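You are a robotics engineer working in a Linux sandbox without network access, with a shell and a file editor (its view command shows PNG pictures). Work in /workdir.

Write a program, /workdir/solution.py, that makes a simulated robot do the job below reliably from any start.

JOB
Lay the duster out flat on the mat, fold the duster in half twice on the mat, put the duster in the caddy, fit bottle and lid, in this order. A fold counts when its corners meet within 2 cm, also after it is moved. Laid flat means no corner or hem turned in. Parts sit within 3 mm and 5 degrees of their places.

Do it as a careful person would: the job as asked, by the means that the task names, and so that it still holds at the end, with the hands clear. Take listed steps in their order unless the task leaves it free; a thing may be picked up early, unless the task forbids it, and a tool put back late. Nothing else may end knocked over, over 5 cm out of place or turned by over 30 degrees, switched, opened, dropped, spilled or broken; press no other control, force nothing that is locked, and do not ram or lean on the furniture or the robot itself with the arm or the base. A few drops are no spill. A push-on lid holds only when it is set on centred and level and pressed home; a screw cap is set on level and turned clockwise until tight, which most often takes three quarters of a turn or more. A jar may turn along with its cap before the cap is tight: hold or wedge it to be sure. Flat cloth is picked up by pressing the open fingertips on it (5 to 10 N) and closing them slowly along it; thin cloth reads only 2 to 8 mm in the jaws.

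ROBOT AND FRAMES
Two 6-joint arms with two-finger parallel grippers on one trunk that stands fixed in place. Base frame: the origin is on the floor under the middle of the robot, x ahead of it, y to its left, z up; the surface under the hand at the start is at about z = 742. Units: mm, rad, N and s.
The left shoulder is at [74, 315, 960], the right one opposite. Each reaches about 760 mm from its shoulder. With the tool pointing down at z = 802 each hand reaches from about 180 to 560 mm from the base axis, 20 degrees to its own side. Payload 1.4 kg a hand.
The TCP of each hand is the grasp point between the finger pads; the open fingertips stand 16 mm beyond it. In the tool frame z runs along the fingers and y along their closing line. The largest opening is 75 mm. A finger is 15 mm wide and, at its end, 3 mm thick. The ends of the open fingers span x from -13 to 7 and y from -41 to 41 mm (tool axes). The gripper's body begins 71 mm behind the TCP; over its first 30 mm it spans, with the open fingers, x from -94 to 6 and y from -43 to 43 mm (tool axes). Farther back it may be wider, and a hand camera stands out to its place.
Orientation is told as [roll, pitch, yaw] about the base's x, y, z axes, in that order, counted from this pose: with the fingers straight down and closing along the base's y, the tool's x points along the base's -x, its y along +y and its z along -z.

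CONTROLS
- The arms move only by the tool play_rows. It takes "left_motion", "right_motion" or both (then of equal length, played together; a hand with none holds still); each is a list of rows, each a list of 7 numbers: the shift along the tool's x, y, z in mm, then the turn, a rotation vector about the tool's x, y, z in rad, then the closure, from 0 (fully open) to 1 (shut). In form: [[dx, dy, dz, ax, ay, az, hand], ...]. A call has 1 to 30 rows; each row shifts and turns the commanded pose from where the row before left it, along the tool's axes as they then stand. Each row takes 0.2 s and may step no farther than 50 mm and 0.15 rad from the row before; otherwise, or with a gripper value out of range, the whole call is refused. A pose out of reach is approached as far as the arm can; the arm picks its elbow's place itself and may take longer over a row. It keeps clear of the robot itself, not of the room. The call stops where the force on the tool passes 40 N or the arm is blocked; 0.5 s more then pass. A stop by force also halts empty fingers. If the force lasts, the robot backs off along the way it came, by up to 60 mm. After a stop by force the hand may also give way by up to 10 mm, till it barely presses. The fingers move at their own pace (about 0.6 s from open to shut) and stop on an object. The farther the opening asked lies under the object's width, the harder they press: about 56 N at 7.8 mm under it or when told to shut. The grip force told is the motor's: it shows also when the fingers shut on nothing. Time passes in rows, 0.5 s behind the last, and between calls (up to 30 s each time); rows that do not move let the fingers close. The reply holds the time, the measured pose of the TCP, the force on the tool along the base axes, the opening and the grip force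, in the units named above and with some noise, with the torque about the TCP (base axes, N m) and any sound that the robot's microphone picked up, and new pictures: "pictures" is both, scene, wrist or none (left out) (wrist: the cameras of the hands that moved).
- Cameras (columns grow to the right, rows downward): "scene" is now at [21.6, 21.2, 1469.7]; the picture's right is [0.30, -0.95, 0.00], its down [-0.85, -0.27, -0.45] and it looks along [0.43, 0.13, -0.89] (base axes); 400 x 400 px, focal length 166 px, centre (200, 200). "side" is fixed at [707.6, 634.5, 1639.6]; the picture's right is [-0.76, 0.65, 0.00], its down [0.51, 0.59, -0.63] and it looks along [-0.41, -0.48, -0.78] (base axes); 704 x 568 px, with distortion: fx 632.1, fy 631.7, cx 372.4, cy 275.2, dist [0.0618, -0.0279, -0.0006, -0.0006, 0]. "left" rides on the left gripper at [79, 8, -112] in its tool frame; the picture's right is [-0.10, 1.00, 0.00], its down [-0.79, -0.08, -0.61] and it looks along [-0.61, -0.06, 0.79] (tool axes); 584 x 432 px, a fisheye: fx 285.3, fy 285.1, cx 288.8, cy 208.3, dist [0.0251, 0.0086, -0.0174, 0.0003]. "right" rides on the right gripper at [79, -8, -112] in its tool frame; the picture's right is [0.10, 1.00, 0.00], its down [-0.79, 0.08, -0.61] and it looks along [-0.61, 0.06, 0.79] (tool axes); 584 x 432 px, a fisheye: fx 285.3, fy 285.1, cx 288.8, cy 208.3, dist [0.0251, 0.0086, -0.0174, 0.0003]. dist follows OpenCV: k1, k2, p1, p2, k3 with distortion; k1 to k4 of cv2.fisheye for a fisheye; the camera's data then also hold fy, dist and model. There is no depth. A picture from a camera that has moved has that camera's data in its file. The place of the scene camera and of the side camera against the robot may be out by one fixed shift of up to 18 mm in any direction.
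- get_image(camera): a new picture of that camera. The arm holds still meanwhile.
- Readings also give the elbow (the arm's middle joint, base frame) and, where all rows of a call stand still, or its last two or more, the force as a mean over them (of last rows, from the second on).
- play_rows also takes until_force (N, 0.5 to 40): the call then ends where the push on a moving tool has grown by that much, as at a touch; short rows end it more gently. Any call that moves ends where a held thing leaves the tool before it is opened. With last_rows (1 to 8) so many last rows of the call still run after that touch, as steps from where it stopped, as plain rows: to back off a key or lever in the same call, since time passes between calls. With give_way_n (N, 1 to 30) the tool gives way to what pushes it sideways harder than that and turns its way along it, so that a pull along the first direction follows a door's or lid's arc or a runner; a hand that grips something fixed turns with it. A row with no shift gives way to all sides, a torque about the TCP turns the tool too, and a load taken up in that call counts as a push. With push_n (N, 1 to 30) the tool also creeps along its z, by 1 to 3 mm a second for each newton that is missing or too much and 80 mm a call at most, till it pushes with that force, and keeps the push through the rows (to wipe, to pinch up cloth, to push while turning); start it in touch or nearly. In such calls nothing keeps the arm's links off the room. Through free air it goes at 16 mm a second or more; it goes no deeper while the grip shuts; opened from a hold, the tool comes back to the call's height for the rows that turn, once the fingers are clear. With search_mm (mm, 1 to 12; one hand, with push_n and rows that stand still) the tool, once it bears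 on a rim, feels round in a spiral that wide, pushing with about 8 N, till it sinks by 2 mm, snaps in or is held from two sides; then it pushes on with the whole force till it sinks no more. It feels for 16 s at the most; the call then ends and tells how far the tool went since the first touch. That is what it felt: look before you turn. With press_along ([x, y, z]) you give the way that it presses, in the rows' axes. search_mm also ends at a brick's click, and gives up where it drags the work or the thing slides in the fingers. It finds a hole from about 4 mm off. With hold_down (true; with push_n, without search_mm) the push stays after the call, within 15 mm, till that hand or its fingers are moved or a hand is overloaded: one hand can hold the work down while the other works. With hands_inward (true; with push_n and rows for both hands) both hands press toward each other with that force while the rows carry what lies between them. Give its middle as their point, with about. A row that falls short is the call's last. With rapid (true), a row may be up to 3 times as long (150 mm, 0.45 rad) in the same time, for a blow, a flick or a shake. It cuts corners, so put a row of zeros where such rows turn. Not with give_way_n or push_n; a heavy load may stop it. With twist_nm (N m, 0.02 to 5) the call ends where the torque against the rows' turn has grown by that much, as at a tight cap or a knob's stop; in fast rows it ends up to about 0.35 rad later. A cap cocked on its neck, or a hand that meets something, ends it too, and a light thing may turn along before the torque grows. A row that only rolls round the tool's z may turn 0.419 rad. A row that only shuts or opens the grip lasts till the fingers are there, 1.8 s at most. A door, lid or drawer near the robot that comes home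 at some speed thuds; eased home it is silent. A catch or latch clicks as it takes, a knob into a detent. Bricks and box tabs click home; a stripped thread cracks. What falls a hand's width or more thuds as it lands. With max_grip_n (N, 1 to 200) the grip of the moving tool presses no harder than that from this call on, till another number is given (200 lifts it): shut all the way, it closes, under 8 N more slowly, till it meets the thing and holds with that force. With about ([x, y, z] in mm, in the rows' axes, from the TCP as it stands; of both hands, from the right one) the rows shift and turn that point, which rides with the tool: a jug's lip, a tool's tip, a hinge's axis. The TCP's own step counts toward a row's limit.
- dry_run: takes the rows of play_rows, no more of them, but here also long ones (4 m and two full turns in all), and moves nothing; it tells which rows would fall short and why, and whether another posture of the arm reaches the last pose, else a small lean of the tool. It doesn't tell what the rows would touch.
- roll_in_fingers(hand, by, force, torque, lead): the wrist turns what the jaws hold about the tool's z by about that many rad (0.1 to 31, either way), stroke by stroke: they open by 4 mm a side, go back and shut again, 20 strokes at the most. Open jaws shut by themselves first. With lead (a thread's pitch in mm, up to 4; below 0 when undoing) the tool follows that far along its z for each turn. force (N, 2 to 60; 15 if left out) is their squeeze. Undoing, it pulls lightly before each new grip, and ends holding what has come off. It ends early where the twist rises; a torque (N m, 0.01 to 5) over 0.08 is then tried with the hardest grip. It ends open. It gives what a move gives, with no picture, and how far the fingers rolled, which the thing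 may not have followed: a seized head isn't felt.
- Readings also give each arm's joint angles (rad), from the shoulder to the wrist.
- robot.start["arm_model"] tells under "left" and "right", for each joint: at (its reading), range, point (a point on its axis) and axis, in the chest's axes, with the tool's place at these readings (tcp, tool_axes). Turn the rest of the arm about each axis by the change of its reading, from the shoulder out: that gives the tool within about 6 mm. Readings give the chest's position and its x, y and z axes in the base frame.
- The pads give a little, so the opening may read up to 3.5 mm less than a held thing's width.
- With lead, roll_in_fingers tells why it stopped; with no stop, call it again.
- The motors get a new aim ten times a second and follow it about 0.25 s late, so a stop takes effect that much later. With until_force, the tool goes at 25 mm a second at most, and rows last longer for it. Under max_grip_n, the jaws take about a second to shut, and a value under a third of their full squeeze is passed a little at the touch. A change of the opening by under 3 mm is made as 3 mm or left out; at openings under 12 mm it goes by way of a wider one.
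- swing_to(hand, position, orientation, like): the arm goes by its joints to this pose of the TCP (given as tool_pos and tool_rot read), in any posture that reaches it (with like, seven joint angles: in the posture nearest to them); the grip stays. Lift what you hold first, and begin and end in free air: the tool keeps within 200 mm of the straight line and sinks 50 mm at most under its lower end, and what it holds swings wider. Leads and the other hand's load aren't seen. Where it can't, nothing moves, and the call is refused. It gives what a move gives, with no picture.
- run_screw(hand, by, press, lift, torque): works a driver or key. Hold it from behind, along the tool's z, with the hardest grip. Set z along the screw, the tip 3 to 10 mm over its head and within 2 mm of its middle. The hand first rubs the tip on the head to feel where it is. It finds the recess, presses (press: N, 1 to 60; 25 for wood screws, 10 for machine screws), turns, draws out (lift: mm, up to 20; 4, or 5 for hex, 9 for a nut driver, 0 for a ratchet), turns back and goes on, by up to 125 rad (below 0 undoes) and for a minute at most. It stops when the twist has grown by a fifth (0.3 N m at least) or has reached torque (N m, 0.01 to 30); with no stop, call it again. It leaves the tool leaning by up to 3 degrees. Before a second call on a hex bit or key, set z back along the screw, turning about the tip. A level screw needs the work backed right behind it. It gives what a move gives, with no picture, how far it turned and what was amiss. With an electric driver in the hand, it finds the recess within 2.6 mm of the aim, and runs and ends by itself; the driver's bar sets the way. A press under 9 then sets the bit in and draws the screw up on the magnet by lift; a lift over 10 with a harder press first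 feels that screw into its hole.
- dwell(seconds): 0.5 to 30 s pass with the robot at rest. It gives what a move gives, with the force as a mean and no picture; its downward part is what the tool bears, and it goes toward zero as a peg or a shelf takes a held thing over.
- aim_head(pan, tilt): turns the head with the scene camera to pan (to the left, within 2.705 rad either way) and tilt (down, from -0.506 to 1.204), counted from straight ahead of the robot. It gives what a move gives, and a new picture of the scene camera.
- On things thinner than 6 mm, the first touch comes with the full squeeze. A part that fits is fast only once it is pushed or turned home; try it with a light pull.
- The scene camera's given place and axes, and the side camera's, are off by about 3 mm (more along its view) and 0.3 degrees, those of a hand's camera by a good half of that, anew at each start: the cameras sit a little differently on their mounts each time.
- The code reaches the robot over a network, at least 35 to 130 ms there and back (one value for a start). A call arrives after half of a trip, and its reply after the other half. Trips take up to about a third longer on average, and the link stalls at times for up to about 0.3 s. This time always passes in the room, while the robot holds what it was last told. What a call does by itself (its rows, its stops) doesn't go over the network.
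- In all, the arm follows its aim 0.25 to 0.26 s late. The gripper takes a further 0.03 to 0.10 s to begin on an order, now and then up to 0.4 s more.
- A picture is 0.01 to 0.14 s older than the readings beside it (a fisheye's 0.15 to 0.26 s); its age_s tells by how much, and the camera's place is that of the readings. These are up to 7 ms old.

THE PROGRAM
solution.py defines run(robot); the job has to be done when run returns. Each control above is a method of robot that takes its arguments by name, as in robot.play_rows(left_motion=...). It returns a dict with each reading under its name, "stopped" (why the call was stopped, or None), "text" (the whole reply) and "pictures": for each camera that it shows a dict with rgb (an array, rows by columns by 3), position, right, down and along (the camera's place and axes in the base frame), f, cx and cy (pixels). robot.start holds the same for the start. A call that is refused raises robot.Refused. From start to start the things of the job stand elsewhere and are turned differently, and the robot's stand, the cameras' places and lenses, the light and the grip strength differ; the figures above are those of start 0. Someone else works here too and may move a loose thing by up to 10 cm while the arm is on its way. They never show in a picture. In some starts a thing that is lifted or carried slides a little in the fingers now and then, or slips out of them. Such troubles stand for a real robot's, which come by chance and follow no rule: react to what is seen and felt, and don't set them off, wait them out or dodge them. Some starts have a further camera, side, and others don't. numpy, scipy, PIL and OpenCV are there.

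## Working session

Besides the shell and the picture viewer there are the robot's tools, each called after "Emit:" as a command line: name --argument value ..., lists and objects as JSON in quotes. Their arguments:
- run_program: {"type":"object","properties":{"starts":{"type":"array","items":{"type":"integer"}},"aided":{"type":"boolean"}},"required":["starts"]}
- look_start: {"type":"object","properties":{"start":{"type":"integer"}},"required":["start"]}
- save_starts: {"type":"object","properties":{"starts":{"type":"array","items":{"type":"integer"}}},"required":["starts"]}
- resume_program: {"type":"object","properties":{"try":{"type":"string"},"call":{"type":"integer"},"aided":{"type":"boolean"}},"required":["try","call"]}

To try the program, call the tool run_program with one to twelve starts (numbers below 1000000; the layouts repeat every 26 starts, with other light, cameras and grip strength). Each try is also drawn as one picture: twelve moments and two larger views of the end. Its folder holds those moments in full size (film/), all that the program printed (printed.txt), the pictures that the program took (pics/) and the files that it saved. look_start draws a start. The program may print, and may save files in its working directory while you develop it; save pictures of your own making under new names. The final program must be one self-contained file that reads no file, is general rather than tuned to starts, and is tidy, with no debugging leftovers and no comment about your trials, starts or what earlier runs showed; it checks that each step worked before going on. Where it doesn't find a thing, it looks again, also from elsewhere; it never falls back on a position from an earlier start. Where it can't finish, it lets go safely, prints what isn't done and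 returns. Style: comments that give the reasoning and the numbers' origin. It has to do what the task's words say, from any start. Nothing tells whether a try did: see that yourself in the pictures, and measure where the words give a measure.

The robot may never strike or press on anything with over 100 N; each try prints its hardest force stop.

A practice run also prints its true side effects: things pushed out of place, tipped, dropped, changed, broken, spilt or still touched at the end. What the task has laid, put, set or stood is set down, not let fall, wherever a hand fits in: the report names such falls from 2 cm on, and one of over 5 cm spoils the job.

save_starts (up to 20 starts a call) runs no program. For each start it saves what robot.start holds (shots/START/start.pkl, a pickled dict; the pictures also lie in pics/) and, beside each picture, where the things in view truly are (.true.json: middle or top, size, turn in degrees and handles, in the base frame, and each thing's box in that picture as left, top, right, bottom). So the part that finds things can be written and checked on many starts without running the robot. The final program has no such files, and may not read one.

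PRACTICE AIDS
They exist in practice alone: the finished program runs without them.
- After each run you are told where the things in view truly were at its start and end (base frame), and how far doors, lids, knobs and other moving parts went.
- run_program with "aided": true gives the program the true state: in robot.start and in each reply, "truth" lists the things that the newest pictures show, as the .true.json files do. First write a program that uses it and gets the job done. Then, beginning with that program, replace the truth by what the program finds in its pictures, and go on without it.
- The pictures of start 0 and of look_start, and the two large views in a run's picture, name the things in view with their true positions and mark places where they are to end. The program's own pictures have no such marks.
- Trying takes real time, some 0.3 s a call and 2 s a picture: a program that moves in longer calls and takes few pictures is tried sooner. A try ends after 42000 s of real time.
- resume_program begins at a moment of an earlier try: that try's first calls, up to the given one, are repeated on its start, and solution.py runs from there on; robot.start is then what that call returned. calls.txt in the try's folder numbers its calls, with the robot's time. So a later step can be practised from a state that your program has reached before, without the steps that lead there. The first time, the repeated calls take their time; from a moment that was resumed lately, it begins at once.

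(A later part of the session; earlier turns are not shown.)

```bash
cd /workdir; cat src/p06_cloth_sight.py src/p04_looking.py src/dev.py
```

```text
# ----------------------------------------------------------------------------
# Seeing the duster
# ----------------------------------------------------------------------------

DUSTER = 295.0          # its side, as it measures when flat
CLOTH_Z = MAT_Z + 2     # where its hems lie


def borders(mask, origin):
    """The outer border of each part of a map: anticlockwise, a point to each mm."""
    contours, _ = cv2.findContours(mask.astype(np.uint8), cv2.RETR_EXTERNAL, cv2.CHAIN_APPROX_NONE)
    for contour in sorted(contours, key=cv2.contourArea, reverse=True):
        if cv2.contourArea(contour) < 300:
            break
        points = ndimage.gaussian_filter1d(contour[:, 0, ::-1] + origin, 1.0, axis=0, mode="wrap")
        if np.sum(cross2(points, np.roll(points, -1, axis=0))) < 0:
            points = points[::-1]
        points = np.vstack([points, points[:1]])
        way = np.r_[0, np.cumsum(np.linalg.norm(np.diff(points, axis=0), axis=1))]
        yield np.c_[tuple(np.interp(np.arange(0, way[-1]), way, points[:, k]) for k in (0, 1))]


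class Spot:
    """A point of the duster's outline, the way out of the cloth there, and where it was seen from.

    A `raised` one, such as a fold's edge, is placed only roughly by a single picture."""

    def __init__(self, tip, out, eye=None, raised=False):
        self.tip, self.out, self.eye, self.raised = at(tip, CLOTH_Z), out, eye, raised


class Corner(Spot):
    """A point that juts out of the duster's outline."""

    def __init__(self, border, index, eye):
        steps, ways, feet, self.runs, self.hems = np.arange(1, 200), [], [], [], []
        for side in (1, -1):
            edge = border[(index + side * steps) % len(border)]
            foot, way = edge[4:24].mean(0), unit(edge[14:24].mean(0) - edge[4:14].mean(0))
            straight = (np.abs(cross2(way, edge - foot)) < 2 + 0.08 * steps) & ((edge - foot) @ way > 0.9 * steps - 20)
            self.runs.append(int(np.argmin(np.r_[straight, False])))
            self.hems.append(edge)
            ways.append(way)
            feet.append(foot)
        self.ways = ways    # along its two hems; the cloth is on the first one's left and the second one's right
        self.angle = float(np.arccos(np.clip(ways[0] @ ways[1], -1, 1)))
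        super().__init__(border[index], unit([ways[0][1] - ways[1][1], ways[1][0] - ways[0][0]] - ways[0] - ways[1]), eye)
        self.apex = feet[0] + ways[0] * cross2(feet[1] - feet[0], ways[1]) / max(cross2(ways[0], ways[1]), 0.1)
        self.blunt = norm(self.apex - border[index])
        self.creases = 0.0

    def hem_spot(self, hem, distance):
        edge = self.hems[hem]
        way = unit(edge[distance + 20] - edge[distance - 20])
        return Spot(edge[distance], left_of(way) * (1 if hem else -1), self.eye)

    def rate(self):
        """0 to 1: how much it looks like a true corner that lies free.

        Those are square, sharp, smooth, and their hems run straight for a while.
        A fold that meets a hem looks much the same, but shows a crease or a round tip."""
        square = 0.25 + 0.75 * min(ramp(self.angle, 2.3, 1.75), 0.5 + 0.5 * ramp(self.angle, 0.8, 1.25))
        sharp = 0.3 + 0.7 * ramp(self.blunt * np.sin(self.angle / 2), 5.5, 2.5)
        free = 0.25 + 0.45 * ramp(min(self.runs), 20, 60) + 0.3 * ramp(max(self.runs), 40, 130)
        self.quality = square * sharp * free * (0.45 + 0.55 * ramp(self.creases, 0.05, 0.02))


class Sighting:
    """The duster in one picture, as a map of the mat's plane with 1 mm to a cell."""

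    def __init__(self, view, centre, half):
        cells = np.arange(-half, half + 1.0)
        grid = np.stack(np.meshgrid(centre[0] + cells, centre[1] + cells, [CLOTH_Z], indexing="ij"), -1)[:, :, 0]
        uv = view.project(grid).reshape(len(cells), len(cells), 2).astype(np.float32)

        def mapped(image):
            return cv2.remap(image.astype(np.float32), uv, None, cv2.INTER_LINEAR)

        self.origin, inside = grid[0, 0, :2], view.inside(uv)
        self.cloth = inside & (mapped(view.yellowness()) > 0.11)
        self.hidden = ~inside | (mapped(view.covered & ~view.yellow() & ~view.blue()) > 0.5)
        self.hidden &= ndimage.binary_dilation(ndimage.binary_erosion(self.hidden, iterations=3), iterations=4)
        self.blind = ndimage.binary_dilation(self.hidden, iterations=4)
        self.cloth = ndimage.binary_fill_holes(self.cloth)
        shade = cv2.GaussianBlur(np.log(mapped(view.smooth[..., :2].sum(2)) + 10), (0, 0), 1.5)
        slope = np.hypot(*np.gradient(shade))
        within = ndimage.binary_erosion(self.cloth, iterations=6)
        self.corners = []
        for border in borders(self.cloth, self.origin):
            ahead, behind = np.roll(border, -14, axis=0) - border, border - np.roll(border, 14, axis=0)
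            bend = np.arctan2(cross2(behind, ahead), np.sum(behind * ahead, axis=1))
            for index in np.flatnonzero((bend > 0.5) & (bend == ndimage.maximum_filter1d(bend, 25, mode="wrap"))):
                if self.blind[self.cell(border[(index + np.arange(-10, 11)) % len(border)])].any():
                    continue
                corner = Corner(border, index, view.p)
                near = within & (np.linalg.norm(grid - corner.tip, axis=2) < 42)
                corner.creases = float(np.percentile(slope[near], 95)) if near.any() else 1.0
                corner.rate()
                self.corners.append(corner)

    def cell(self, points):
        index = np.clip(np.round(np.asarray(points)[..., :2] - self.origin).astype(int), 0, len(self.cloth) - 1)
        return index[..., 0], index[..., 1]


def meeting(eyes, points):
    """Where the rays from the eyes through the points pass nearest to each other, and by how much they miss."""
    across = [np.eye(3) - np.outer(*[unit(p - eye)] * 2) for eye, p in zip(eyes, points)]
    spot = np.linalg.solve(sum(across) + 1e-9 * np.eye(3), sum(a @ eye for a, eye in zip(across, eyes)))
    return spot, 2 * max(norm(a @ (spot - eye)) for a, eye in zip(across, eyes))


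class Duster:
    """What one or two pictures tell of the duster: outline, area and corners."""

    def __init__(self, views, centre, half=MAT_HALF + 90):
        sightings = [Sighting(view, centre, half) for view in views]
        # A raised part hides some mat behind it, but another piece for each camera.
        mask = np.any([s.cloth for s in sightings], axis=0) & np.all([s.cloth | s.blind for s in sightings], axis=0)
        parts = blobs(mask, 2500)
        if not parts:
            raise Failed("the duster was not found")
        first, last, self.eye = sightings[0], sightings[-1], views[0].p
        self.border = next(borders(parts[0], first.origin))
        self.spread = parts[0].sum() / DUSTER**2
        self.centre = np.argwhere(parts[0]).mean(0) + first.origin
        self.unseen = int(np.sum(first.blind[first.cell(self.border)] & last.blind[last.cell(self.border)]))
        self.corners, left_over = [], sorted(last.corners if last is not first else [], key=lambda c: -c.quality)
        for corner in sorted(first.corners, key=lambda c: -c.quality):
            for twin in left_over:
                spot, miss = meeting((corner.eye, twin.eye), (corner.tip, twin.tip))
                if miss < 6 and MAT_Z - 10 < spot[2] < MAT_Z + 50 and corner.out @ twin.out > 0.7:
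                    left_over.remove(twin)
                    corner.tip, corner.out = spot, unit(corner.out + twin.out)
                    # What stands off the mat mostly has other layers under it.
                    corner.quality = (corner.quality + twin.quality) / 2 * (0.5 + 0.5 * ramp(spot[2], 775, 752))
                    break
            else:
                corner.quality *= 0.9 if last is first or last.blind[last.cell(corner.tip)] else 0.4
            self.corners.append(corner)
        for corner in left_over:
            corner.quality *= 0.9 if first.blind[first.cell(corner.tip)] else 0.4
        self.corners = [c for c in self.corners + left_over
                        if np.linalg.norm(self.border - c.tip[:2], axis=1).min() < 22]
        self.corners.sort(key=lambda c: -c.quality)

    def rectangle(self, way):
        """The rectangle that its outline follows best, with its first axis nearest to this direction."""
        centre, size, angle = cv2.minAreaRect(self.border.astype(np.float32))
        turns = int(np.round(wrap(heading(way) - np.radians(angle)) / (np.pi / 2)))
        first = np.r_[centre, np.radians(angle) + turns * np.pi / 2, np.roll(size, turns) / 2]
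        x = least_squares(lambda x: Square(x[:2], x[2], x[3:]).outside(self.border), first,
                          loss="soft_l1", f_scale=2, x_scale=[1, 1, 0.01, 1, 1]).x
        return Square(x[:2], x[2], x[3:])

    def tips(self, box):
        """The points of its outline that reach farthest toward the corners of this rectangle."""
        return np.array([self.border[np.argmax(self.border @ way)] for way in Square((0, 0), box.yaw, 1).corners()])

    def bulge(self, a, b):
        """How far the outline strays from the straight line between two of its points."""
        i, j = sorted(int(np.argmin(np.linalg.norm(self.border - p[:2], axis=1))) for p in (a, b))
        arcs = self.border[i:j + 1], np.vstack([self.border[j:], self.border[:i + 1]])
        return min(float(np.abs(cross2(unit((b - a)[:2]), arc - a[:2])).max()) for arc in arcs)


# ----------------------------------------------------------------------------
# Looking
# ----------------------------------------------------------------------------

def scene_view(rig, target):
    """A picture from the head, turned to the target."""
    pan = np.clip(heading(target), -2.7, 2.7)
    tilt = np.clip(np.arctan2(1470 - MAT_Z, norm(target[:2]) - 20), 0, 1.2)   # the head is at z = 1470
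    return View(rig.take(rig.robot.aim_head(pan=float(pan), tilt=float(tilt)))["pictures"]["scene"])


def find_mat(view):
    """The mat in a picture from the head, or None."""
    for part in blobs(view.blue(), 300):
        points = view.on_plane(np.argwhere(part)[:, ::-1], MAT_Z)[:, :2]
        centre, size, angle = cv2.minAreaRect(points.astype(np.float32))
        if np.abs(np.array(size) / (2 * MAT_HALF) - 1).max() > 0.15:
            continue
        border = view.on_plane(mat_border(view), MAT_Z)
        first = np.r_[centre, wrap(np.radians(angle), np.pi / 2)]
        border = border[np.abs(Square(first[:2], first[2], MAT_HALF).outside(border)) < 25]
        if len(border) > 60:
            fit = least_squares(lambda x: Square(x[:2], x[2], MAT_HALF).outside(border), first,
                                loss="soft_l1", f_scale=3, x_scale=[1, 1, 0.005]).x
            return Square(fit[:2], fit[2], MAT_HALF)
    return None


def viewpoint(rig, hand, points, distance, unlike=(), divide=None, wish=-UP):
    """A pose from which the hand's camera sees these points past its shut fingers, looking about along `wish`.

    With `divide`, the arm keeps to its own side of that y, for the other's sake."""
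    offset, mount = hand_camera(hand)
    points, now = np.reshape(points, (-1, 3)), rig.angles(hand)
    centre, best = points.mean(0), (np.inf, None)
    home, rng = bearing(hand, centre), rig.chance
    for _ in range(5000):
        rot = turn(rng.uniform(-0.2, 1.0) * at(along(home - np.pi / 2), 0)) @ \
            facing(home + rng.uniform(-2.0, 2.0), rng.uniform(-0.7, 0.3))
        sight = rot @ mount @ unit([rng.uniform(-0.6, 0.6), rng.uniform(-0.5, -0.1), 1])
        eye = centre - sight * distance * rng.uniform(0.85, 1.2)
        p = eye - rot @ offset
        if sight @ wish < 0.7 or (p + TIP * rot[:, 2])[2] < MAT_Z + 55 or not reaches(hand, p, rot):
            continue
        c = (points - eye) @ rot @ mount
        radius = np.hypot(c[:, 0], c[:, 1]) + 1e-9
        uv = (289, 208) + 285 * c[:, :2] * (np.arctan2(radius, c[:, 2]) / radius)[:, None]
        seen = (uv[:, 1] > 12) & (np.hypot(*(uv - (289, 208)).T) < 275) & ~behind_gripper(uv, 0)
        q = inverse(hand, p, rot)[0]
        cost = 8 * (1 - seen.mean()) + 3 * (1 - sight @ wish) + abs(norm(eye - centre) / distance - 1)
        cost += 0.1 * np.abs(q - now).max() + sum(max(0.0, 1.5 - norm(eye - v.p) / 100) for v in unlike)
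        if cost >= best[0]:
            continue
        shape = balls(hand, q)
        if divide is None:
            apart = gap(shape, balls(OTHER[hand], rig.angles(OTHER[hand])))
        else:
            apart = 2 * (SIDE[hand] * (shape[:, 1] - divide) - shape[:, 3]).min()
        if apart > 30 and rig.room_gap(hand, q) > 20:
            best = cost, (p, rot)
    if best[1] is None:
        raise Failed("the %s hand finds no place to look from" % hand)
    return best[1]


def park(rig, hands, still=0):
    goals = {hand: rest_stance(hand) for hand in hands
             if norm(rig.arms[hand].goal[0] - rest_stance(hand).pose(hand)[0]) > 1}
    if goals:
        rig.swing(goals, still)


def look_at(rig, hands, points, distance, unlike=(), wish=-UP):
    """Moves these empty hands to good viewpoints and takes a picture with each."""
    divide = float(np.clip(np.mean(points, axis=0)[1], -20, 80)) if len(hands) == 2 else None
    poses = {hand: viewpoint(rig, hand, points, distance, unlike, divide, wish) for hand in hands}
    for hand in hands:
        rig.arms[hand].closure = 1.0
    rig.swing(poses, still=3)
    return [rig.look(hand) for hand in hands]


def spread_over(square, z, count=5):
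    grid = np.linspace(-1, 1, count)
    return np.array([at(square.place(square.half * np.array([a, b])), z) for a in grid for b in grid])


def leaflet_boxes(mat, foot):
    """The leaflet stands 50 mm or more behind the job's things; it is 265 mm high and leans back by 30 degrees."""
    return {"leaflet up to %d" % top: (Square(mat.place((foot + behind + 500, 0)), mat.yaw, 500), top)
            for behind, top in ((40, 780.0), (64, 830.0), (92, 1010.0))}


def calibrate(rig):
    """Finds the mat, then lets each hand see it from several sides until its pictures hold no surprise."""
    park(rig, SIDE, still=1)
    for target in ((430, 50), (430, 300), (430, -250), (700, 0)):
        rig.mat = find_mat(scene_view(rig, np.array(target, float)))
        if rig.mat is not None:
            break
    else:
        raise Failed("the mat was not found")
    # Until the things are found, the hands keep above the tallest of them, the bottle.
    rig.room = {"things": (Square(rig.mat.centre, 0, 2000), 846.0), **leaflet_boxes(rig.mat, MAT_HALF)}
    seen, agreed = [], dict.fromkeys(SIDE, 0)
    for _ in range(6):
        seen = seen[-4:] + look_at(rig, SIDE, spread_over(rig.mat, MAT_Z), 430, unlike=seen)
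        for hand, view in zip(SIDE, seen[-2:]):
            if view.support < 100 or (agreed[hand] and norm(view.surprise[:3]) > 16):
                rig.arms[hand].calibration, agreed[hand] = Calibration(hand), 0
            else:
                agreed[hand] += 1
        if min(agreed.values()) >= 2:
            break
    else:
        raise Failed("the hands do not see the mat's edges")
    # The head's camera may be out by 18 mm. That now shows as a shift of both arms'
    # bases; moving the mat instead keeps the sums about reach right.
    shift = np.mean([arm.calibration.mean[24:26] for arm in rig.arms.values()], axis=0)
    rig.mat.centre -= shift
    for arm in rig.arms.values():
        arm.calibration.mean[24:26] -= shift
        arm.goal = arm.pose()


# ---- development only ----
import pickle, os, time
DEV = dict(views=[], truth=None, t=0, calls=0, log=[], rig=None)
def say(*a):
    s = ' '.join(np.array2string(np.asarray(x), precision=1, suppress_small=True) if isinstance(x, np.ndarray) else ('%.2f' % x if isinstance(x, float) else str(x)) for x in a)
    with open('dev.txt', 'a') as f: f.write('[%d %.0fs] %s\n' % (DEV['calls'], DEV['t'], s))
class TimeUp(BaseException): pass
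class Spy:
    def __init__(s, robot): s.r = robot; s.start = robot.start; s.Refused = robot.Refused; DEV['truth'] = robot.start.get('truth')
    def __getattr__(s, n):
        f = getattr(s.r, n)
        def g(**k):
            if DEV['t'] > DEV.get('limit', 1e9): raise TimeUp()
            r = f(**k); DEV['calls'] += 1; DEV['t'] = r.get('t', DEV['t'])
            if r.get('truth'):
                old = {t['name'] + ('T' if 'top' in t else ''): t for t in DEV['truth'] or []}
                old.update({t['name'] + ('T' if 'top' in t else ''): t for t in r['truth']}); DEV['truth'] = list(old.values())
            if r.get('stopped'): say('STOPPED', r['stopped'], '|', r.get('text','')[:0])
            if 'sound' in r.get('text', '') or 'heard' in r.get('text', ''): say('SOUND', [l for l in r['text'].split('\n') if 'sound' in l or 'heard' in l])
            return r
        return g
def truth(name, top=False):
    for t in DEV['truth'] or []:
        if t['name'] == name and ('top' in t) == top: return t
def keep(view, label=''):
    d = {k: (np.packbits(v) if k == 'covered' else v) for k, v in view.__dict__.items() if k not in ('smooth', 'share', 'rgb')}
    os.makedirs('views', exist_ok=True); n = len(DEV['views']); DEV['views'].append(0)
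    cv2.imwrite('views/%03d.png' % n, view.rgb[:, :, ::-1])
    pickle.dump((d, label, DEV['truth'], DEV['calls'], DEV['rig'] and DEV['rig'].mat and DEV['rig'].mat.__dict__), open('views/%03d.pkl' % n, 'wb'))
    du = truth('duster')
    say('view', n, label, getattr(view, 'hand', ''), getattr(view, 'support', ''), *([view.surprise * [1, 1, 1, 57, 57, 57]] if hasattr(view, 'surprise') else []), *([np.array(du['own_corners']).astype(int).tolist(), du['lies_open']] if du else []))
    return view
_look = Rig.look
def _look2(self, hand, *a, **k):
    DEV['rig'] = self
    import sys
    v=_look(self, hand, *a, **k); v.hand=hand; v.width=self.arms[hand].width
    return keep(v, sys._getframe(1).f_code.co_name.replace('<listcomp>','look_at'))
Rig.look = _look2
def side_view(rig, label='side'):
    if 'side' in rig.robot.start['pictures'] or DEV.get('side'): return keep(View(rig.robot.get_image(camera='side')['pictures']['side']), label)
def _flat(o):
    if isinstance(o, Spy): return None
    if type(o).__name__ in globals() and hasattr(o, '__dict__'): return ('__obj__', type(o).__name__, _flat(o.__dict__))
    if isinstance(o, dict): return {k: _flat(v) for k, v in o.items()}
    if isinstance(o, (list, tuple)): return type(o)(_flat(v) for v in o)
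    return o
def _unflat(o):
    if isinstance(o, tuple) and len(o) == 3 and isinstance(o[0], str) and o[0] == '__obj__':
        x = object.__new__(globals()[o[1]]); x.__dict__.update(_unflat(o[2])); return x
    if isinstance(o, dict): return {k: _unflat(v) for k, v in o.items()}
    if isinstance(o, (list, tuple)): return type(o)(_unflat(v) for v in o)
    return o
def save_state(obj, name):
    pickle.dump((_flat(obj), DEV['truth']), open('state_%s.pkl' % name, 'wb')); say('STATE', name)
def load_state(path, robot):
    obj, DEV['truth'] = pickle.load(open(path, 'rb')); obj = _unflat(obj); getattr(obj, 'rig', obj).robot = robot; getattr(obj, 'rig', obj).chance = np.random.default_rng(0); return obj
try: DEV['var']=int(os.getcwd().split('start')[-1].split('_')[0])
except Exception: DEV['var']=0
def offset(rig):
    return at(rig.mat.centre-np.array(truth('mat',True)['top'][:2]),0)
def own(rig):
    return np.array(truth('duster')['own_corners'])+offset(rig)
def dev_pinch(rig,grips,shifts):
    for h,g in grips.items():
        c=g.spot or Spot(g.stance.tips,None); d=np.linalg.norm(own(rig)[:,:2]-c.tip[:2]-shifts[h][:2],axis=1) if truth('duster') else np.zeros(1)
        say('PINCH',h,type(c).__name__,c.tip,'q',float(getattr(c,'quality',0)),'angle',float(getattr(c,'angle',0)),'own',int(d.argmin()),float(d.min()),'bite',g.bite,'draw',g.draw,'cost',float(g.cost),'yaw',int(np.degrees(wrap(g.stance.yaw))),'pitch',g.stance.pitch,'shift',shifts[h],'err',rig.arms[h].tips()-g.stance.tips-shifts[h],'F',rig.arms[h].force)
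def dev_look(rig,hands,label):
    if not DEV.get('looks',1): return
    for h in hands:
        v=View(rig.robot.get_image(camera=h)['pictures'][h]); a=rig.arms[h]; a.calibration.correct(v,a.read,a.q,a.lag(),None); v.hand=h; v.width=a.width
        keep(v,label); say('  tips',h,a.tips(),'w',a.width)
    if label in ('hang','draped','carried','inside','tent','shaken','unshaken') and not side_view(rig,label+'_side'):
        keep(View(rig.robot.get_image(camera='scene')['pictures']['scene']),label+'_scene')
def gaps(rig):
    c=own(rig); return np.array([np.linalg.norm(c[i]-c[j]) for i,j in ((0,1),(1,2),(2,3),(3,0),(0,2),(1,3))])
def dev_fold(rig,duster,box,stray):
    if 'plan' in DEV and box.half.max()<110 and rig.mat.outside(box.centre)<0: dev_at(DEV['plan'],'after',[])
    say('FOLD size',2*box.half,'at',box.centre,'yaw',box.yaw,'stray',float(stray.min()),float(stray.max()),'spread',duster.spread,*(['gaps',gaps(rig),'top',truth('duster')['top_z'],'open',truth('duster')['lies_open']] if truth('duster') else []))
def dev_part(rig,hand,part):
    rig.look(hand,learn=False); dev_parts(rig)
def dev_parts(rig):
    if truth('caddy'):
        c=Square(truth('caddy',True)['top'],np.radians(truth('caddy',True)['yaw']+90),0)
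        say('  TRUE', *[x for n in ('polish bottle','caddy lid') for x in (n,c.local(truth(n)['centre']),truth(n)['foot_top_z'],truth(n)['yaw'],truth(n)['tilt'])],'caddy',truth('caddy')['centre'],truth('caddy')['yaw'])
def dev_round(rig,duster):
    n=DEV['round']=DEV.get('round',-1)+1
    du=truth('duster')
    say('ROUND',n,'spread',duster.spread,*(['true',du['lies_open'],'top',du['top_z'],'gaps',gaps(rig)] if du else []),'unseen',duster.unseen,[round(float(c.quality),2) for c in duster.corners[:4]])

def dev_at(p,label,hands,*more):
    rig=p.rig; dev_look(rig,hands,'near')
    if label in ('lifted','top','laid') and DEV.get('looks',1): side_view(rig,label+'_side')
    if not truth('duster'): return
    loc=lambda c: np.c_[(c[...,:2]-p.origin)@p.way,(c[...,:2]-p.origin)@p.across,c[...,2]-MAT_Z].round().astype(int).tolist()
    if label=='before': DEV['ids']=np.argsort(own(rig)[:,:2]@p.way); DEV['plan']=p
    ids=DEV['ids']; a,b=rig.arms[p.first],rig.arms[p.second]
    say('AT',label,'moving',ids[:2].tolist(),loc(own(rig)[ids[:2]]),'static',loc(own(rig)[ids[2:]]),'A',loc(a.tips()[None]),'B',loc(b.tips()[None]),'w',a.width,b.width,'F',(a.force.round().tolist(),b.force.round().tolist()) if label in('top','laid') else '',*[loc(m[None]) if isinstance(m,np.ndarray) and m.shape==(3,) else m for m in more])
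def dev_packet(rig,box,label,hands):
    dev_look(rig,hands,'near')
    if DEV.get('looks',1) and label!='carried': side_view(rig,label+'_side') or hands or dev_look(rig,['right'],'near')
    if truth('duster'):
        c=own(rig); tips=rig.arms['right'].tips()
        if label=='before': DEV['order']=np.argsort(c[:,2]); DEV['hand']=np.sign(cross2(box.axes[0],c.mean(0)[:2]-box.centre))
        u=box.axes[0] if label in ('before','held','after') else along(heading(tips-c.mean(0))+DEV['hand']*0.55)
        d=c[DEV['order']]-c[DEV['order'][0]]
        say('PK',label,'(short,inward,z)',np.c_[d[:,:2]@u,-DEV['hand']*d[:,:2]@left_of(u),d[:,2]].round().astype(int).tolist()[1:],'at',c.mean(0),'max',gaps(rig).max(),'head',heading(u),'tips',tips,'w',rig.arms['right'].width)

DEV['V']={}
def dev_pk(rig, label, hands, u):
    dev_look(rig, hands, 'near')
    if DEV.get('looks',1): side_view(rig, label + '_side')
    if not truth('duster'): return
    c = own(rig)
    if label == 'before': DEV['order'] = np.argsort(c[:, 2])
    d = c[DEV['order']] - c[DEV['order'][0]]
    say('PK', label, '(along,left,z)', np.c_[d[:, :2] @ u, d[:, :2] @ left_of(u), d[:, 2]].round().astype(int).tolist()[1:], 'at', at(rig.caddy.local(c.mean(0)), c[:, 2].mean()), 'max', gaps(rig).max(), 'open', truth('duster')['lies_open'], 'top', truth('duster')['top_z'], 'tips', rig.arms['right'].tips(), 'w', rig.arms['right'].width)
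```

```bash
cd /workdir; sed -n 262,356p src/p08_opening.py; cat shots/0/pics/000_scene.true.json | head -150 | tr -d ' \n' | head -c 3000
```

```text
            let_go(rig, SIDE)
            break
        # Held wider than a hem, it lies as two stacked triangles, and their tip is next to both held corners.
        free = min(SIDE, key=lambda hand: getattr(rig.arms[hand].grip.spot, "quality", 0) - (rig.arms[hand].width > 2.9))
        say('diagonal', width, 'free', free) #DEV
        let_go(rig, [free])
        rig.line(({OTHER[free]: rig.arms[OTHER[free]].stance.moved(15 * UP).swung(-0.3 * SIDE[OTHER[free]] * rig.floor.axes[1])}, 10))
    # With one hand left on it, it is trailed out and set down rather than dropped.
    for hand in holding(rig):
        if rig.arms[hand].stance.tips[2] > MAT_Z + 100:
            draw_out(rig, hand)
    set_down(rig)


class Hem:
    """One of the four sides of a duster that lies roughly square, from its outline's farthest points."""

    def __init__(self, duster, tips, index):
        a, b, c, d = np.roll(tips, -index, axis=0)
        self.ends, self.way, self.lack = (a, b), unit(b - a), DUSTER - norm(b - a)
        self.out, self.bulge = -left_of(self.way), duster.bulge(a, b)
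        self.slack = DUSTER - (norm(c - b) + norm(a - d)) / 2   # what the duster lacks behind this hem


def hems_of(duster, mat):
    tips = duster.tips(duster.rectangle(mat.axes[0]))
    return [Hem(duster, tips, index) for index in range(4)]


def iron(rig, hem, outward):
    """Shut fingertips press on both corners of a hem, drag it outward and then pull it taut.

    That draws out ridges and pleats, and makes none of its own, as a pinch would.
    Where a corner is out of reach, that hand takes a point of the hem further in."""
    outward, lack = np.clip(rig.floor.room(hem.ends, hem.out) - 16, 0, outward), np.clip(hem.lack, 0, 70)
    # It is also drawn sideways if an end is off the mat, or would be once it is taut.
    rooms = [rig.floor.room(hem.ends, apart) - 12 - lack / 2 for apart in (-hem.way, hem.way)]
    aside = (np.clip(-rooms[0], 0, max(rooms[1], 0)) - np.clip(-rooms[1], 0, max(rooms[0], 0))) * hem.way
    for insets in sorted(product((11, 55, 100), repeat=2), key=sum)[:6]:
        strokes = [Stroke(at(end - inset * apart - 11 * hem.out, MAT_Z + 2),
                          [outward * hem.out + aside + 5 * apart, 6 * hem.out + (14 + lack / 2) * apart], 12 * (hem.out + apart))
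                   for end, apart, inset in zip(hem.ends, (-hem.way, hem.way), insets)]
        plan = plan_strokes(rig, SIDE, strokes)
        if plan:
            say('IRON', *hem.ends, 'lack', hem.lack, 'bulge', hem.bulge, 'slack', float(hem.slack), 'outward', float(outward), 'aside', aside, 'insets', insets) #DEV
            make_strokes(rig, plan, 4, 0.6)
            return True
    say('IRON', *hem.ends, 'lack', hem.lack, 'cost inf') #DEV
    return False


class Opener:
    """Chooses the next step toward a flat duster, and remembers what has been tried."""

    def __init__(self, rig):
        self.rig = rig
        self.before, self.stuck = 0.0, 0
        self.pinched, self.ironed = [], []     # where the hands last held it; the ways it has been ironed since

    def hems_to_iron(self, duster):
        """The hem that was held comes first, as the slack lies there; then the worst of the others."""
        hems = hems_of(duster, self.rig.mat)
        if duster.spread < 0.7 or max(max(hem.lack, 1.5 * hem.bulge) for hem in hems) > 95 or len(self.ironed) >= 4:
            return
        for hem in hems:
            hem.done = sum(hem.out @ way > 0.7 for way in self.ironed)
            hem.held = bool(self.pinched) and hem.out @ unit(np.mean(self.pinched, axis=0)[:2] - duster.centre) > 0.7
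            hem.off = 8 - self.rig.floor.room(duster.border, -hem.out)
        for hem in hems:
            if hem.held and not hem.done and max(hem.slack, hem.lack, hem.bulge) > 7:
                yield hem, max(hem.slack + 12, hem.off + 10, 15)
        for hem in sorted(hems, key=lambda hem: -hem.lack - hem.bulge):
            if not hem.done and (hem.lack > 9 or hem.bulge > 7 or hem.off > 4 or self.rig.mat.outside(np.array(hem.ends)).max() > -3):
                yield hem, max(hem.bulge + 8, hem.off + 10)

    def is_done(self, duster):
        """A corner or hem that is turned in shortens a side or bends it by 20 mm or more; less than that are ripples.

        Those are ironed out too, as long as that promises to help."""
        hems, mat = hems_of(duster, self.rig.mat), self.rig.mat
        say('flat?', 'lack', np.array([h.lack for h in hems]), 'bulge', np.array([h.bulge for h in hems]), 'out', float(mat.outside(duster.border).max()), 'yaw', heading(hems[0].way)) #DEV
        ripples = 11 if len(self.ironed) < 2 and any(self.hems_to_iron(duster)) else 17
        return (not duster.unseen and duster.spread > 0.965 and mat.outside(duster.border).max() < 0
                and all(max(hem.lack, 1.3 * hem.bulge) < ripples for hem in hems))

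    def step(self, duster):
        for hem, outward in self.hems_to_iron(duster):
            self.ironed.append(hem.out)
            if iron(self.rig, hem, outward):
                return
        # A round that opened nothing would only repeat itself: two layers were pinched as one.
        failed = duster.spread < min(self.before + 0.03, 0.62) or (abs(duster.spread - self.before) < 0.004 and duster.spread < 0.9)
        self.stuck, self.before, self.ironed = self.stuck + failed, 0.0 if failed else duster.spread, []
        spread_once(self.rig, duster, self.stuck * failed, self.pinched)
        self.pinched = [arm.tips() for arm in self.rig.arms.values()]
{"time_s":0.0,"things":[{"name":"duster","centre":[467.0,121.0,766.0],"corners":[[543.0,183.0,746.0],[515.0,227.0,743.0],[412.0,44.0,755.0],[478.0,26.0,743.0]],"top_z":810.0,"own_corners":[[461.0,108.0,743.0],[478.0,26.0,743.0],[466.0,182.0,780.0],[530.0,202.0,743.0]],"lies_open":0.2,"box":[192,168,221,195]},{"name":"mat","top":[380.0,100.0,742.0],"size":[410.0,410.0],"yaw":-90.0},{"name":"caddy","top":[340.0,-245.0,744.0],"size":[188.0,188.0],"yaw":-90.0},{"name":"polishbottle","centre":[534.0,366.0,792.0],"size":[32.0,32.0,104.0],"yaw":109.0,"tilt":0,"foot_top_z":[740.0,844.0],"box":[164,148,172,165]},{"name":"caddylid","centre":[282.0,457.0,760.0],"size":[198.0,198.0,40.0],"yaw":-96.0,"tilt":0,"foot_top_z":[740.0,780.0],"box":[103,174,160,218]},{"name":"caddy","centre":[364.0,-245.0,767.0],"size":[196.0,244.0,55.0],"yaw":-90.0,"tilt":0,"foot_top_z":[740.0,795.0],"box":[254,196,308,254]}]}
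```

```bash
cd /workdir; cat f2.py; python3 f2.py 047 | head -50; grep -h "plan \|drape " runs/047_start*/dev.txt | grep -v view | cut -c1-220 | head -40
```

```text
import sys,glob,re,numpy as np
for d in sorted(glob.glob(f'runs/{sys.argv[1]}_start*')):
    L=open(d+'/dev.txt').read().split('\n'); last=None;flat=None;pin=[];st={}
    for l in L:
        m=re.search(r'\] view \d+ (\S+).*(\[\[.*\]\])',l)
        if m: last=np.array(eval(m[2]),float); lab=m[1]; st[lab.split('_')[0]]=last
        if 'flat?' in l: fc=last
        if '] drape' in l: way=np.array([float(x) for x in re.search(r'way \[(.*?)\]',l)[1].split()])/100; tw=float(re.search(r'twist (\S+)',l)[1])
        if 'FOLD' in l and float(re.search(r'size \[\s*\S+\s+(\S+?)\s*\]',l)[1])>250:
            ax=np.array([-way[1],way[0]]); o=np.argsort(last[:,:2]@ax); pairs=[o[:2],o[2:]]
            # the half that lay nearer the robot comes on top or below?
            rot=np.array([[np.cos(-tw),-np.sin(-tw)],[np.sin(-tw),np.cos(-tw)]]); w0=rot@way; a0=rot@ax
            out=[]
            for name,C,w,a in (('flat',fc,w0,a0),('hang',st['draped'],w0,a0),('laid',st['laid'],way,ax),('rel',last,way,ax)):
                s=name
                for p in pairs:
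                    bot,top=p[np.argsort(fc[p,:2]@w0)][::-1]   # the leading half goes under
                    e=C[top]-C[bot]; s+=' [%3d %3d %3d]'%(e[:2]@w,e[:2]@a,e[2])
                top=[p[np.argmin(fc[p,:2]@w0)] for p in pairs]; bot=[p[np.argmax(fc[p,:2]@w0)] for p in pairs]
                if name in('hang','rel'): s+=' L%d/%d'%(np.linalg.norm(C[top[0]]-C[top[1]]),np.linalg.norm(C[bot[0]]-C[bot[1]]))
                out.append(s)
            print(d[-2:],' | '.join(out))
62 flat [-291   6   0] [-295   4  -5] | hang [-17  20  -4] [-15  16   2] L290/294 | laid [  6  15   3] [  6   8   3] | rel [  9  12   2] [  6   8   3] L292/297
63 flat [-288   0   0] [-289  -8  17] | hang [ -8   0   0] [ -8  -4   9] L288/293 | laid [ -1   0   7] [  3  -9  13] | rel [ -1   0   7] [  3 -10  13] L286/296
64 flat [-294   2   1] [-295  -1   0] | hang [ -5   3   2] [-47   2 -31] L290/294 | laid [  0  11   1] [ -6   8   1] | rel [  0  11   0] [ -6   9   1] L292/294
64 flat [-295   0   0] [-297  -4   0] | hang [ -1   0  -1] [-30   3 -20] L295/293 | laid [ -2   5   0] [-10   4   0] | rel [ -2   5   1] [-14   5   0] L293/294
65 flat [-295   3   0] [-298  -7   0] | hang [ -2  -5   0] [ -3  -2   0] L294/291 | laid [ -1  -3   2] [ -1  -6   2] | rel [ -1  -3   2] [ -1  -6   2] L293/297
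66 flat [-294   0   0] [-288   0   8] | hang [ -1  12   1] [-47   3   4] L288/294 | laid [ -6   9   0] [  0   8   7] | rel [ -5   9   1] [  0   8   7] L292/293
67 flat [-296   0  -1] [-288  18   0] | hang [ -5   9   1] [-19  21 -23] L290/280 | laid [ -2  18   1] [ 14  26  -8] | rel [ -2  17   2] [ 14  26  -8] L294/282
67 flat [-290   6   0] [-293   6   9] | hang [ -2   6   6] [-35   2 -20] L285/290 | laid [ -2   6   0] [ -9   4   7] | rel [ -2   5   1] [ -9   4   6] L290/291
69 flat [-287   8  15] [-296   1   4] | hang [-16  15   6] [-35   3  11] L283/295 | laid [  3  14  18] [  4   5   6] | rel [  3  13  18] [  4   5   6] L290/297
69 flat [-289   5  16] [-290   0  -6] | hang [-24  11   6] [-71   1 -11] L279/290 | laid [ -4  19  16] [-33 -22   0] | rel [ -5  20  16] [-33 -22   0] L269/296
70 flat [-293  -3   0] [-293 -11  13] | hang [  0 -13  -1] [ -4  -3   3] L293/283 | laid [-14 -20  -3] [  4 -10  11] | rel [-14 -20  -2] [  5  -9  11] L293/282
72 flat [-288   0   8] [-295   4   0] | hang [-33   6  -1] [-13   6   5] L281/280 | laid [ -4   9  10] [  2   6  -2] | rel [ -4   9  10] [  3   5  -2] L286/290
73 flat [-291  -2   0] [-287   0   9] | hang [ -1   1  -1] [-44   5  -2] L293/289 | laid [ -4   6   0] [ 16   2  10] | rel [ -4   7   0] [ 16   1  10] L293/295
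73 flat [-292 -10 -15] [-294  -2   0] | hang [-19  -9  -3] [  0  -1  -1] L293/286 | laid [ -4  -2   1] [  2  -2   2] | rel [ -3  -1   2] [  2  -2   2] L293/294
[218 490s] plan 4.61 [('left', array([439.88680712, 199.28598495, 742.        ]), -1.58, -0.0), ('right', array([437.59323442, -62.9216073 , 742.        ]), -1.24, -0.0)]
[228 514s] drape [445.  50.] twist 1.40 way [-17.5 -98.5] run 240 width 262.22 cost 1.54
[238 519s] plan 4.73 [('left', array([484.49371298, 192.73385999, 742.        ]), -1.55, -0.0), ('right', array([490.53393117, -67.56486208, 742.        ]), -1.3, -0.0)]
[247 532s] drape [480.  -0.] twist 1.24 way [-30.1 -95.4] run 240 width 262.37 cost 1.48
[100 217s] plan 4.80 [('left', array([447.75158335, 249.70147184, 742.        ]), -1.57, -0.0), ('right', array([448.37481833, -13.87801277, 742.        ]), -1.17, -0.0)]
[109 235s] drape [445.  50.] twist 1.40 way [-17.  -98.5] run 240 width 265.58 cost 1.56
[168 365s] plan 4.58 [('left', array([466.55042383, 240.47686749, 742.        ]), -1.56, -0.0), ('right', array([470.36044202, -24.56883354, 742.        ]), -1.21, -0.0)]
[178 386s] drape [445.  31.] twist 1.39 way [-17.  -98.5] run 240 width 266.07 cost 1.49
[200 451s] plan 5.26 [('left', array([461.44243996,  94.91277635, 742.        ]), -1.76, -0.0), ('right', array([ 412.93990371, -162.93075861,  742.        ]), -1.43, -0.0)]
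[209 471s] drape [445.  -0.] twist 1.45 way [-29.7 -95.5] run 190 width 261.37 cost 1.60
[270 600s] plan 4.58 [('left', array([440.77562378, 111.44469729, 742.        ]), -1.54, -0.0), ('right', array([ 447.94339387, -150.3210299 ,  742.        ]), -1.43, -0.0)]
[280 624s] drape [445.  -0.] twist 1.24 way [-29.7 -95.5] run 190 width 262.86 cost 1.49
[98 217s] plan 5.21 [('left', array([400.50478469, 154.63626316, 742.        ]), -1.74, -0.0), ('right', array([ 355.54247974, -105.0984534 ,  742.        ]), -1.22, -0.0)]
[107 237s] drape [445. -50.] twist 1.43 way [-30.7 -95.2] run 240 width 265.60 cost 1.03
[106 237s] plan 4.94 [('left', array([466.93215387, 190.2383436 , 742.        ]), -1.7, -0.0), ('right', array([432.25854045, -69.84246128, 742.        ]), -1.25, -0.0)]
[115 257s] drape [445.  50.] twist 1.53 way [-17.3 -98.5] run 240 width 264.38 cost 1.56
[383 841s] plan 4.14 [('left', array([457.64946081, 171.25718533, 742.        ]), -1.56, -0.0), ('right', array([460.8435585 , -90.50961763, 742.        ]), -1.32, -0.0)]
[392 861s] drape [445.  -0.] twist 1.38 way [-17.3 -98.5] run 240 width 263.79 cost 1.27
[131 310s] plan 3.90 [('left', array([440.30370177,  87.46564087, 742.        ]), -1.51, -0.0), ('right', array([ 457.51342242, -174.68969234,  742.        ]), -1.49, -0.0)]
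[140 336s] drape [445. -50.] twist 1.21 way [-28.9 -95.7] run 240 width 262.72 cost 1.07
[380 892s] plan 4.50 [('left', array([455.55802459, 161.36376142, 742.        ]), -1.56, -0.0), ('right', array([458.06521806, -98.0641676 , 742.        ]), -1.33, -0.0)]
[390 919s] drape [445. -50.] twist 1.27 way [-28.9 -95.7] run 240 width 261.44 cost 1.05
[155 349s] plan 5.00 [('left', array([437.33764843, 202.74237145, 742.        ]), -1.6, -0.0), ('right', array([430.89182449, -60.6383088 , 742.        ]), -1.23, -0.0)]
[165 373s] drape [445.  50.] twist 1.42 way [-17.2 -98.5] run 240 width 252.46 cost 1.91
[371 824s] plan 5.14 [('left', array([439.08519684, 185.54228321, 742.        ]), -1.61, -0.0), ('right', array([429.60142623, -77.43627786, 742.        ]), -1.26, -0.0)]
[381 847s] drape [445.  -5.] twist 1.30 way [-29.8 -95.4] run 240 width 264.15 cost 1.19
[102 220s] plan 3.75 [('left', array([462.90236187, 116.66674624, 742.        ]), -1.53, -0.0), ('right', array([ 473.72046698, -144.6759878 ,  742.        ]), -1.44, -0.0)]
[112 240s] drape [445. -50.] twist 1.23 way [-29.3 -95.6] run 240 width 262.57 cost 0.98
[149 331s] plan 4.66 [('left', array([386.99576938, 218.58148572, 742.        ]), -1.52, -0.0), ('right', array([401.05507311, -40.38613105, 742.        ]), -1.15, -0.0)]
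[158 348s] drape [445.  50.] twist 1.34 way [-17.1 -98.5] run 240 width 260.35 cost 1.71
[194 409s] plan 4.85 [('left', array([410.23061189, 249.82526   , 742.        ]), -1.54, -0.0), ('right', array([417.37210211, -12.65413226, 742.        ]), -1.12, -0.0)]
[203 427s] drape [445.  34.] twist 1.37 way [-17.2 -98.5] run 240 width 261.58 cost 1.45
[400 860s] plan 4.73 [('left', array([386.36497575, 277.9390564 , 742.        ]), -1.45, -0.0), ('right', array([418.13199562,  17.02895702, 742.        ]), -1.08, -0.0)]
[409 879s] drape [445.  34.] twist 1.28 way [-17.2 -98.5] run 240 width 264.84 cost 1.46
```

```bash
cd /workdir; sed -n 95,279p src/p01_geometry.py; grep -n "1\.8" src/*.py | cut -c1-170
```

```text
             ((20, 0, 0), (0, 1, 0), q[1]),
             ((0, 0, 264), (0, 1, 0), q[2] - np.pi / 2),
             ((245, 0, 60), (0, 1, 0), q[3]),
             ((74, 0, 0), (0, 0, s), q[4] - np.pi / 2),
             ((0, 0, 0), (-s, 0, 0), q[5])]
    p, rot, points, axes = arm_base(hand), np.eye(3), [], []
    for offset, axis, angle in links:
        p = p + rot @ offset
        points.append(p)
        axes.append(rot @ axis)
        rot = rot @ turn(np.multiply(axis, angle))
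    tool = rot @ np.array([[0, 0, 1], [0, 1, 0], [-1, 0, 0]])
    return p + rot @ (166.3, 0, -44), tool, np.array(points), np.array(axes)


def inverse(hand, p, rot):
    """Joint angles (elbow up) and the reach in mm that is left to spare."""
    s = SIDE[hand]
    wrist = p - 44 * rot[:, 0] - 166.3 * rot[:, 2] - arm_base(hand)
    azimuth = heading(wrist)
    out = at(along(azimuth), 0)
    across = np.array([-out[1], out[0], 0.0])
    z = rot[:, 2]
    pitch = np.arctan2(-z[2], z @ out)
    r = np.hypot(*wrist[:2]) - 20 - 74 * np.cos(pitch)
    h = wrist[2] + 74 * np.sin(pitch)
    upper, fore, span = 264.0, np.hypot(245, 60), np.hypot(r, h)
    bend = np.arccos(np.clip((span**2 - upper**2 - fore**2) / (2 * upper * fore), -1, 1))
    shoulder = np.arctan2(r, h) - np.arctan2(fore * np.sin(bend), upper + fore * np.cos(bend))
    elbow = bend + np.arctan2(60, 245)
    x0 = -np.sin(pitch) * out - np.cos(pitch) * UP
    y0 = np.array([z[1] * x0[2] - z[2] * x0[1], z[2] * x0[0] - z[0] * x0[2], z[0] * x0[1] - z[1] * x0[0]])
    roll = np.arctan2(rot[:, 0] @ y0, rot[:, 0] @ x0)
    q = [-s * azimuth, shoulder, elbow, pitch - shoulder - elbow + np.pi / 2,
         np.pi / 2 + s * np.arcsin(np.clip(z @ across, -1, 1)), -s * roll]
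    return np.array(q), upper + fore - span


def reaches(hand, p, rot, spare=SPARE, margin=MARGIN):
    q, left = inverse(hand, p, rot)
    return left >= spare and np.all(q >= JOINT_MIN + margin) and np.all(q <= JOINT_MAX - margin)


# Balls that cover a hand, as x, y, z in the tool's axes and radius: from the task's
# figures for the fingers, body and camera, and the pictures for the rest.
HAND_BALLS = np.array([(-8, 0, -22, 24), (-24, 0, -55, 38), (-44, 0, -88, 52), (-44, 52, -80, 26),
                       (-44, -52, -80, 26), (-80, 29, -86, 21), (-80, -29, -86, 21), (-8, 29, -86, 21), (-8, -29, -86, 21),
                       (-44, 0, -135, 40), (35, 0, -118, 22), (84, 0, -116, 24)], float)
FINGER_BALLS = np.array([(-3, 30, 0, 22), (-3, -30, 0, 22), (-25, 44, -45, 26), (-25, -44, -45, 26)], float)   # open


def balls(hand, q):
    """Balls that cover the hand, wrist and arm at these joint angles: x, y, z, radius."""
    p, rot, points, axes = forward(hand, q)
    shoulder, elbow, wrist, last = points[1:5]
    arm = [last, last + 62 * SIDE[hand] * axes[4]] + [*np.linspace(wrist, elbow, 5), (shoulder + elbow) / 2, shoulder]
    radii = [44, 44, 52, 62, 64, 74, 76, 44, 44]    # the forearm is cranked, so it needs larger ones
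    return np.vstack([np.c_[p + HAND_BALLS[:, :3] @ rot.T, HAND_BALLS[:, 3]], np.c_[arm, radii]])


def gap(a, b):
    """The least distance between two sets of balls."""
    return float((np.linalg.norm(a[:, None, :3] - b[:, :3], axis=2) - a[:, None, 3] - b[:, 3]).min())


def body_gap(hand, q):
    """How clear an arm keeps of its own shoulder and of the beam that carries it.

    The robot cuts a move short of these; the sizes are fitted to where dry_run says so."""
    p, rot = forward(hand, q)[:2]
    shape = np.vstack([np.c_[p + FINGER_BALLS[:, :3] @ rot.T, FINGER_BALLS[:, 3]], balls(hand, q)])
    beam = np.hypot(np.maximum(shape[:, 0] - 175, 0), np.maximum(shape[:, 2] - 870, 0)) - shape[:, 3]
    return min(beam[:-1].min(), gap(shape[:len(FINGER_BALLS) + len(HAND_BALLS)], shape[-2:]) - 22)


def bearing(hand, p):
    return heading(np.asarray(p)[:2] - arm_base(hand)[:2])


def facing(yaw, pitch=0.0, roll=0.0):
    """Fingers down, closing across the heading `yaw`, then swung forward by `pitch` and to the left by `roll`.

    The hand's camera is at the back and looks along that heading."""
    return turn(yaw * UP) @ turn([0, -pitch, 0]) @ turn([roll, 0, 0]) @ FINGERS_DOWN


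class Stance:
    """Where the middle of the fingertips is (x = -3, z = 16 in the tool) and how the hand faces."""

    def __init__(self, tips, yaw, pitch=0.0, roll=0.0):
        self.tips, self.yaw, self.pitch, self.roll = np.array(tips, float), float(yaw), float(pitch), float(roll)

    def moved(self, shift):
        return Stance(self.tips + shift, self.yaw, self.pitch, self.roll)

    def raised_to(self, z):
        return self.moved((z - self.tips[2]) * UP)

    def swung(self, way):
        """The fingers swung further toward this level direction, by its length in rad."""
        ahead = along(self.yaw)
        return Stance(self.tips, self.yaw, self.pitch + way @ ahead, self.roll + way @ left_of(ahead))

    def pointing(self):
        return facing(self.yaw, self.pitch, self.roll)[:, 2]

    def leant(self, hand, lean):
        rot = turn(at(lean * along(bearing(hand, self.tips) - np.pi / 2), 0)) @ facing(self.yaw, self.pitch, self.roll)
        return self.tips - rot @ (-3, 0, TIP), rot

    def lean(self, hand):
        """How far the hand must swing away from its shoulder to get there; None if it cannot."""
        for high in np.arange(0, 1.75, 0.1):
            if reaches(hand, *self.leant(hand, high)):
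                low = max(high - 0.1, 0)
                for _ in range(5 if high else 0):
                    middle = (low + high) / 2
                    low, high = (low, middle) if reaches(hand, *self.leant(hand, middle)) else (middle, high)
                return high
        return None

    def eased(self, hand):
        """Turned back about the fingers where the last joint would pass its end stop."""
        stance = self
        for _ in range(3):
            p, rot = stance.leant(hand, 0)
            last = inverse(hand, p, rot)[0][5]
            if abs(last) <= 1.905:
                break
            rot = rot @ turn(SIDE[hand] * (last - np.clip(last, -1.9, 1.9)) * UP)
            stance = stance_of(self.tips - rot @ (-3, 0, TIP), rot)
        return stance

    def pose(self, hand):
        """The tool's pose; for a place that is too far, or too near the robot, at the nearest one that will do."""
        stance = self.eased(hand)
        for _ in range(20):
            pose = stance.leant(hand, 0)
            if inverse(hand, *pose)[1] < SPARE:
                pose = stance.leant(hand, stance.lean(hand) or 0)
            if not reaches(hand, *pose):
                pose = within_range(hand, *pose)
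            lacking = -body_gap(hand, inverse(hand, *pose)[0]) if stance.tips[0] < 380 else 0
            if lacking <= 0:
                break
            stance = stance.moved((lacking + 1, 0, 0))
        return pose


def within_range(hand, p, rot):
    """The nearest pose that the joints allow. The fingertips' place goes first: 1 mm of it counts as 3 degrees."""
    low, high = np.maximum(JOINT_MIN + MARGIN, (-3, -3, 0.72, -3, -3, -3)), JOINT_MAX - MARGIN    # that elbow leaves SPARE
    q, tips = np.clip(inverse(hand, p, rot)[0], low, high), p + rot @ (-3, 0, TIP)
    for _ in range(8):
        place, tool, points, axes = forward(hand, q)
        place = place + tool @ (-3, 0, TIP)
        error, slope = np.r_[tips - place, 20 * turn_vector(rot @ tool.T)], np.vstack([np.cross(axes, place - points).T, 20 * axes.T])
        step = lsq_linear(slope, error, (np.maximum(low - q, -0.25), np.minimum(high - q, 0.25)), method="bvls").x
        q = q + step
        if norm(step) < 0.003:
            break
    return forward(hand, q)[:2]


def backed(pose, distance):
    return pose[0] - distance * pose[1][:, 2], pose[1]


def stance_of(p, rot):
    yaw, back, roll = Rotation.from_matrix(rot @ FINGERS_DOWN).as_euler("ZYX")
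    return Stance(p + rot @ (-3, 0, TIP), yaw, -back, roll)


def poses_of(stances):
    return {hand: stance.pose(hand) for hand, stance in stances.items()}


def angles_of(poses):
    return {hand: inverse(hand, *pose)[0] for hand, pose in poses.items()}


def wrist_yaw(hand, tips, yaw, most=1.8):
    """The yaw nearest to `yaw` that the last joint allows at this place."""
    home = bearing(hand, tips)
    return home + float(np.clip(wrap(yaw - home), -most, most))
src/p01_geometry.py:276:def wrist_yaw(hand, tips, yaw, most=1.8):
src/p03_arm.py:400:                # A row that only works the jaws may last 1.8 s; with a hair of roll it lasts 0.2 s.
src/p07_pinching.py:37:    for yaw in {*np.clip(wanted[:, None] + (0, 0.2, -0.2, 0.45, -0.45, 0.8, -0.8), -1.8, 1.8).ravel()}:
src/p07_pinching.py:256:        return {hand: Stance(at(place, MAT_Z + height), bearing(hand, place) + np.clip(self.yaw(hand, place, twist), -1.8, 1.8))
src/p08_opening.py:26:    def over(place, height, yaw, most=1.8, pitch=0.0):
src/p09_folding.py:201:            stance = Stance(at(tips, MAT_Z + 18 + up * (radius - 12)), bearing(hand, tips) + np.clip(yaw, -1.85, 1.85))
src/p10_parts_work.py:376:    for off, hand in product((0, 0.7, -0.7, 1.3, -1.3, 1.8, -1.8), SIDE) if pose[1][2, 2] < 0.5 else []:
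```

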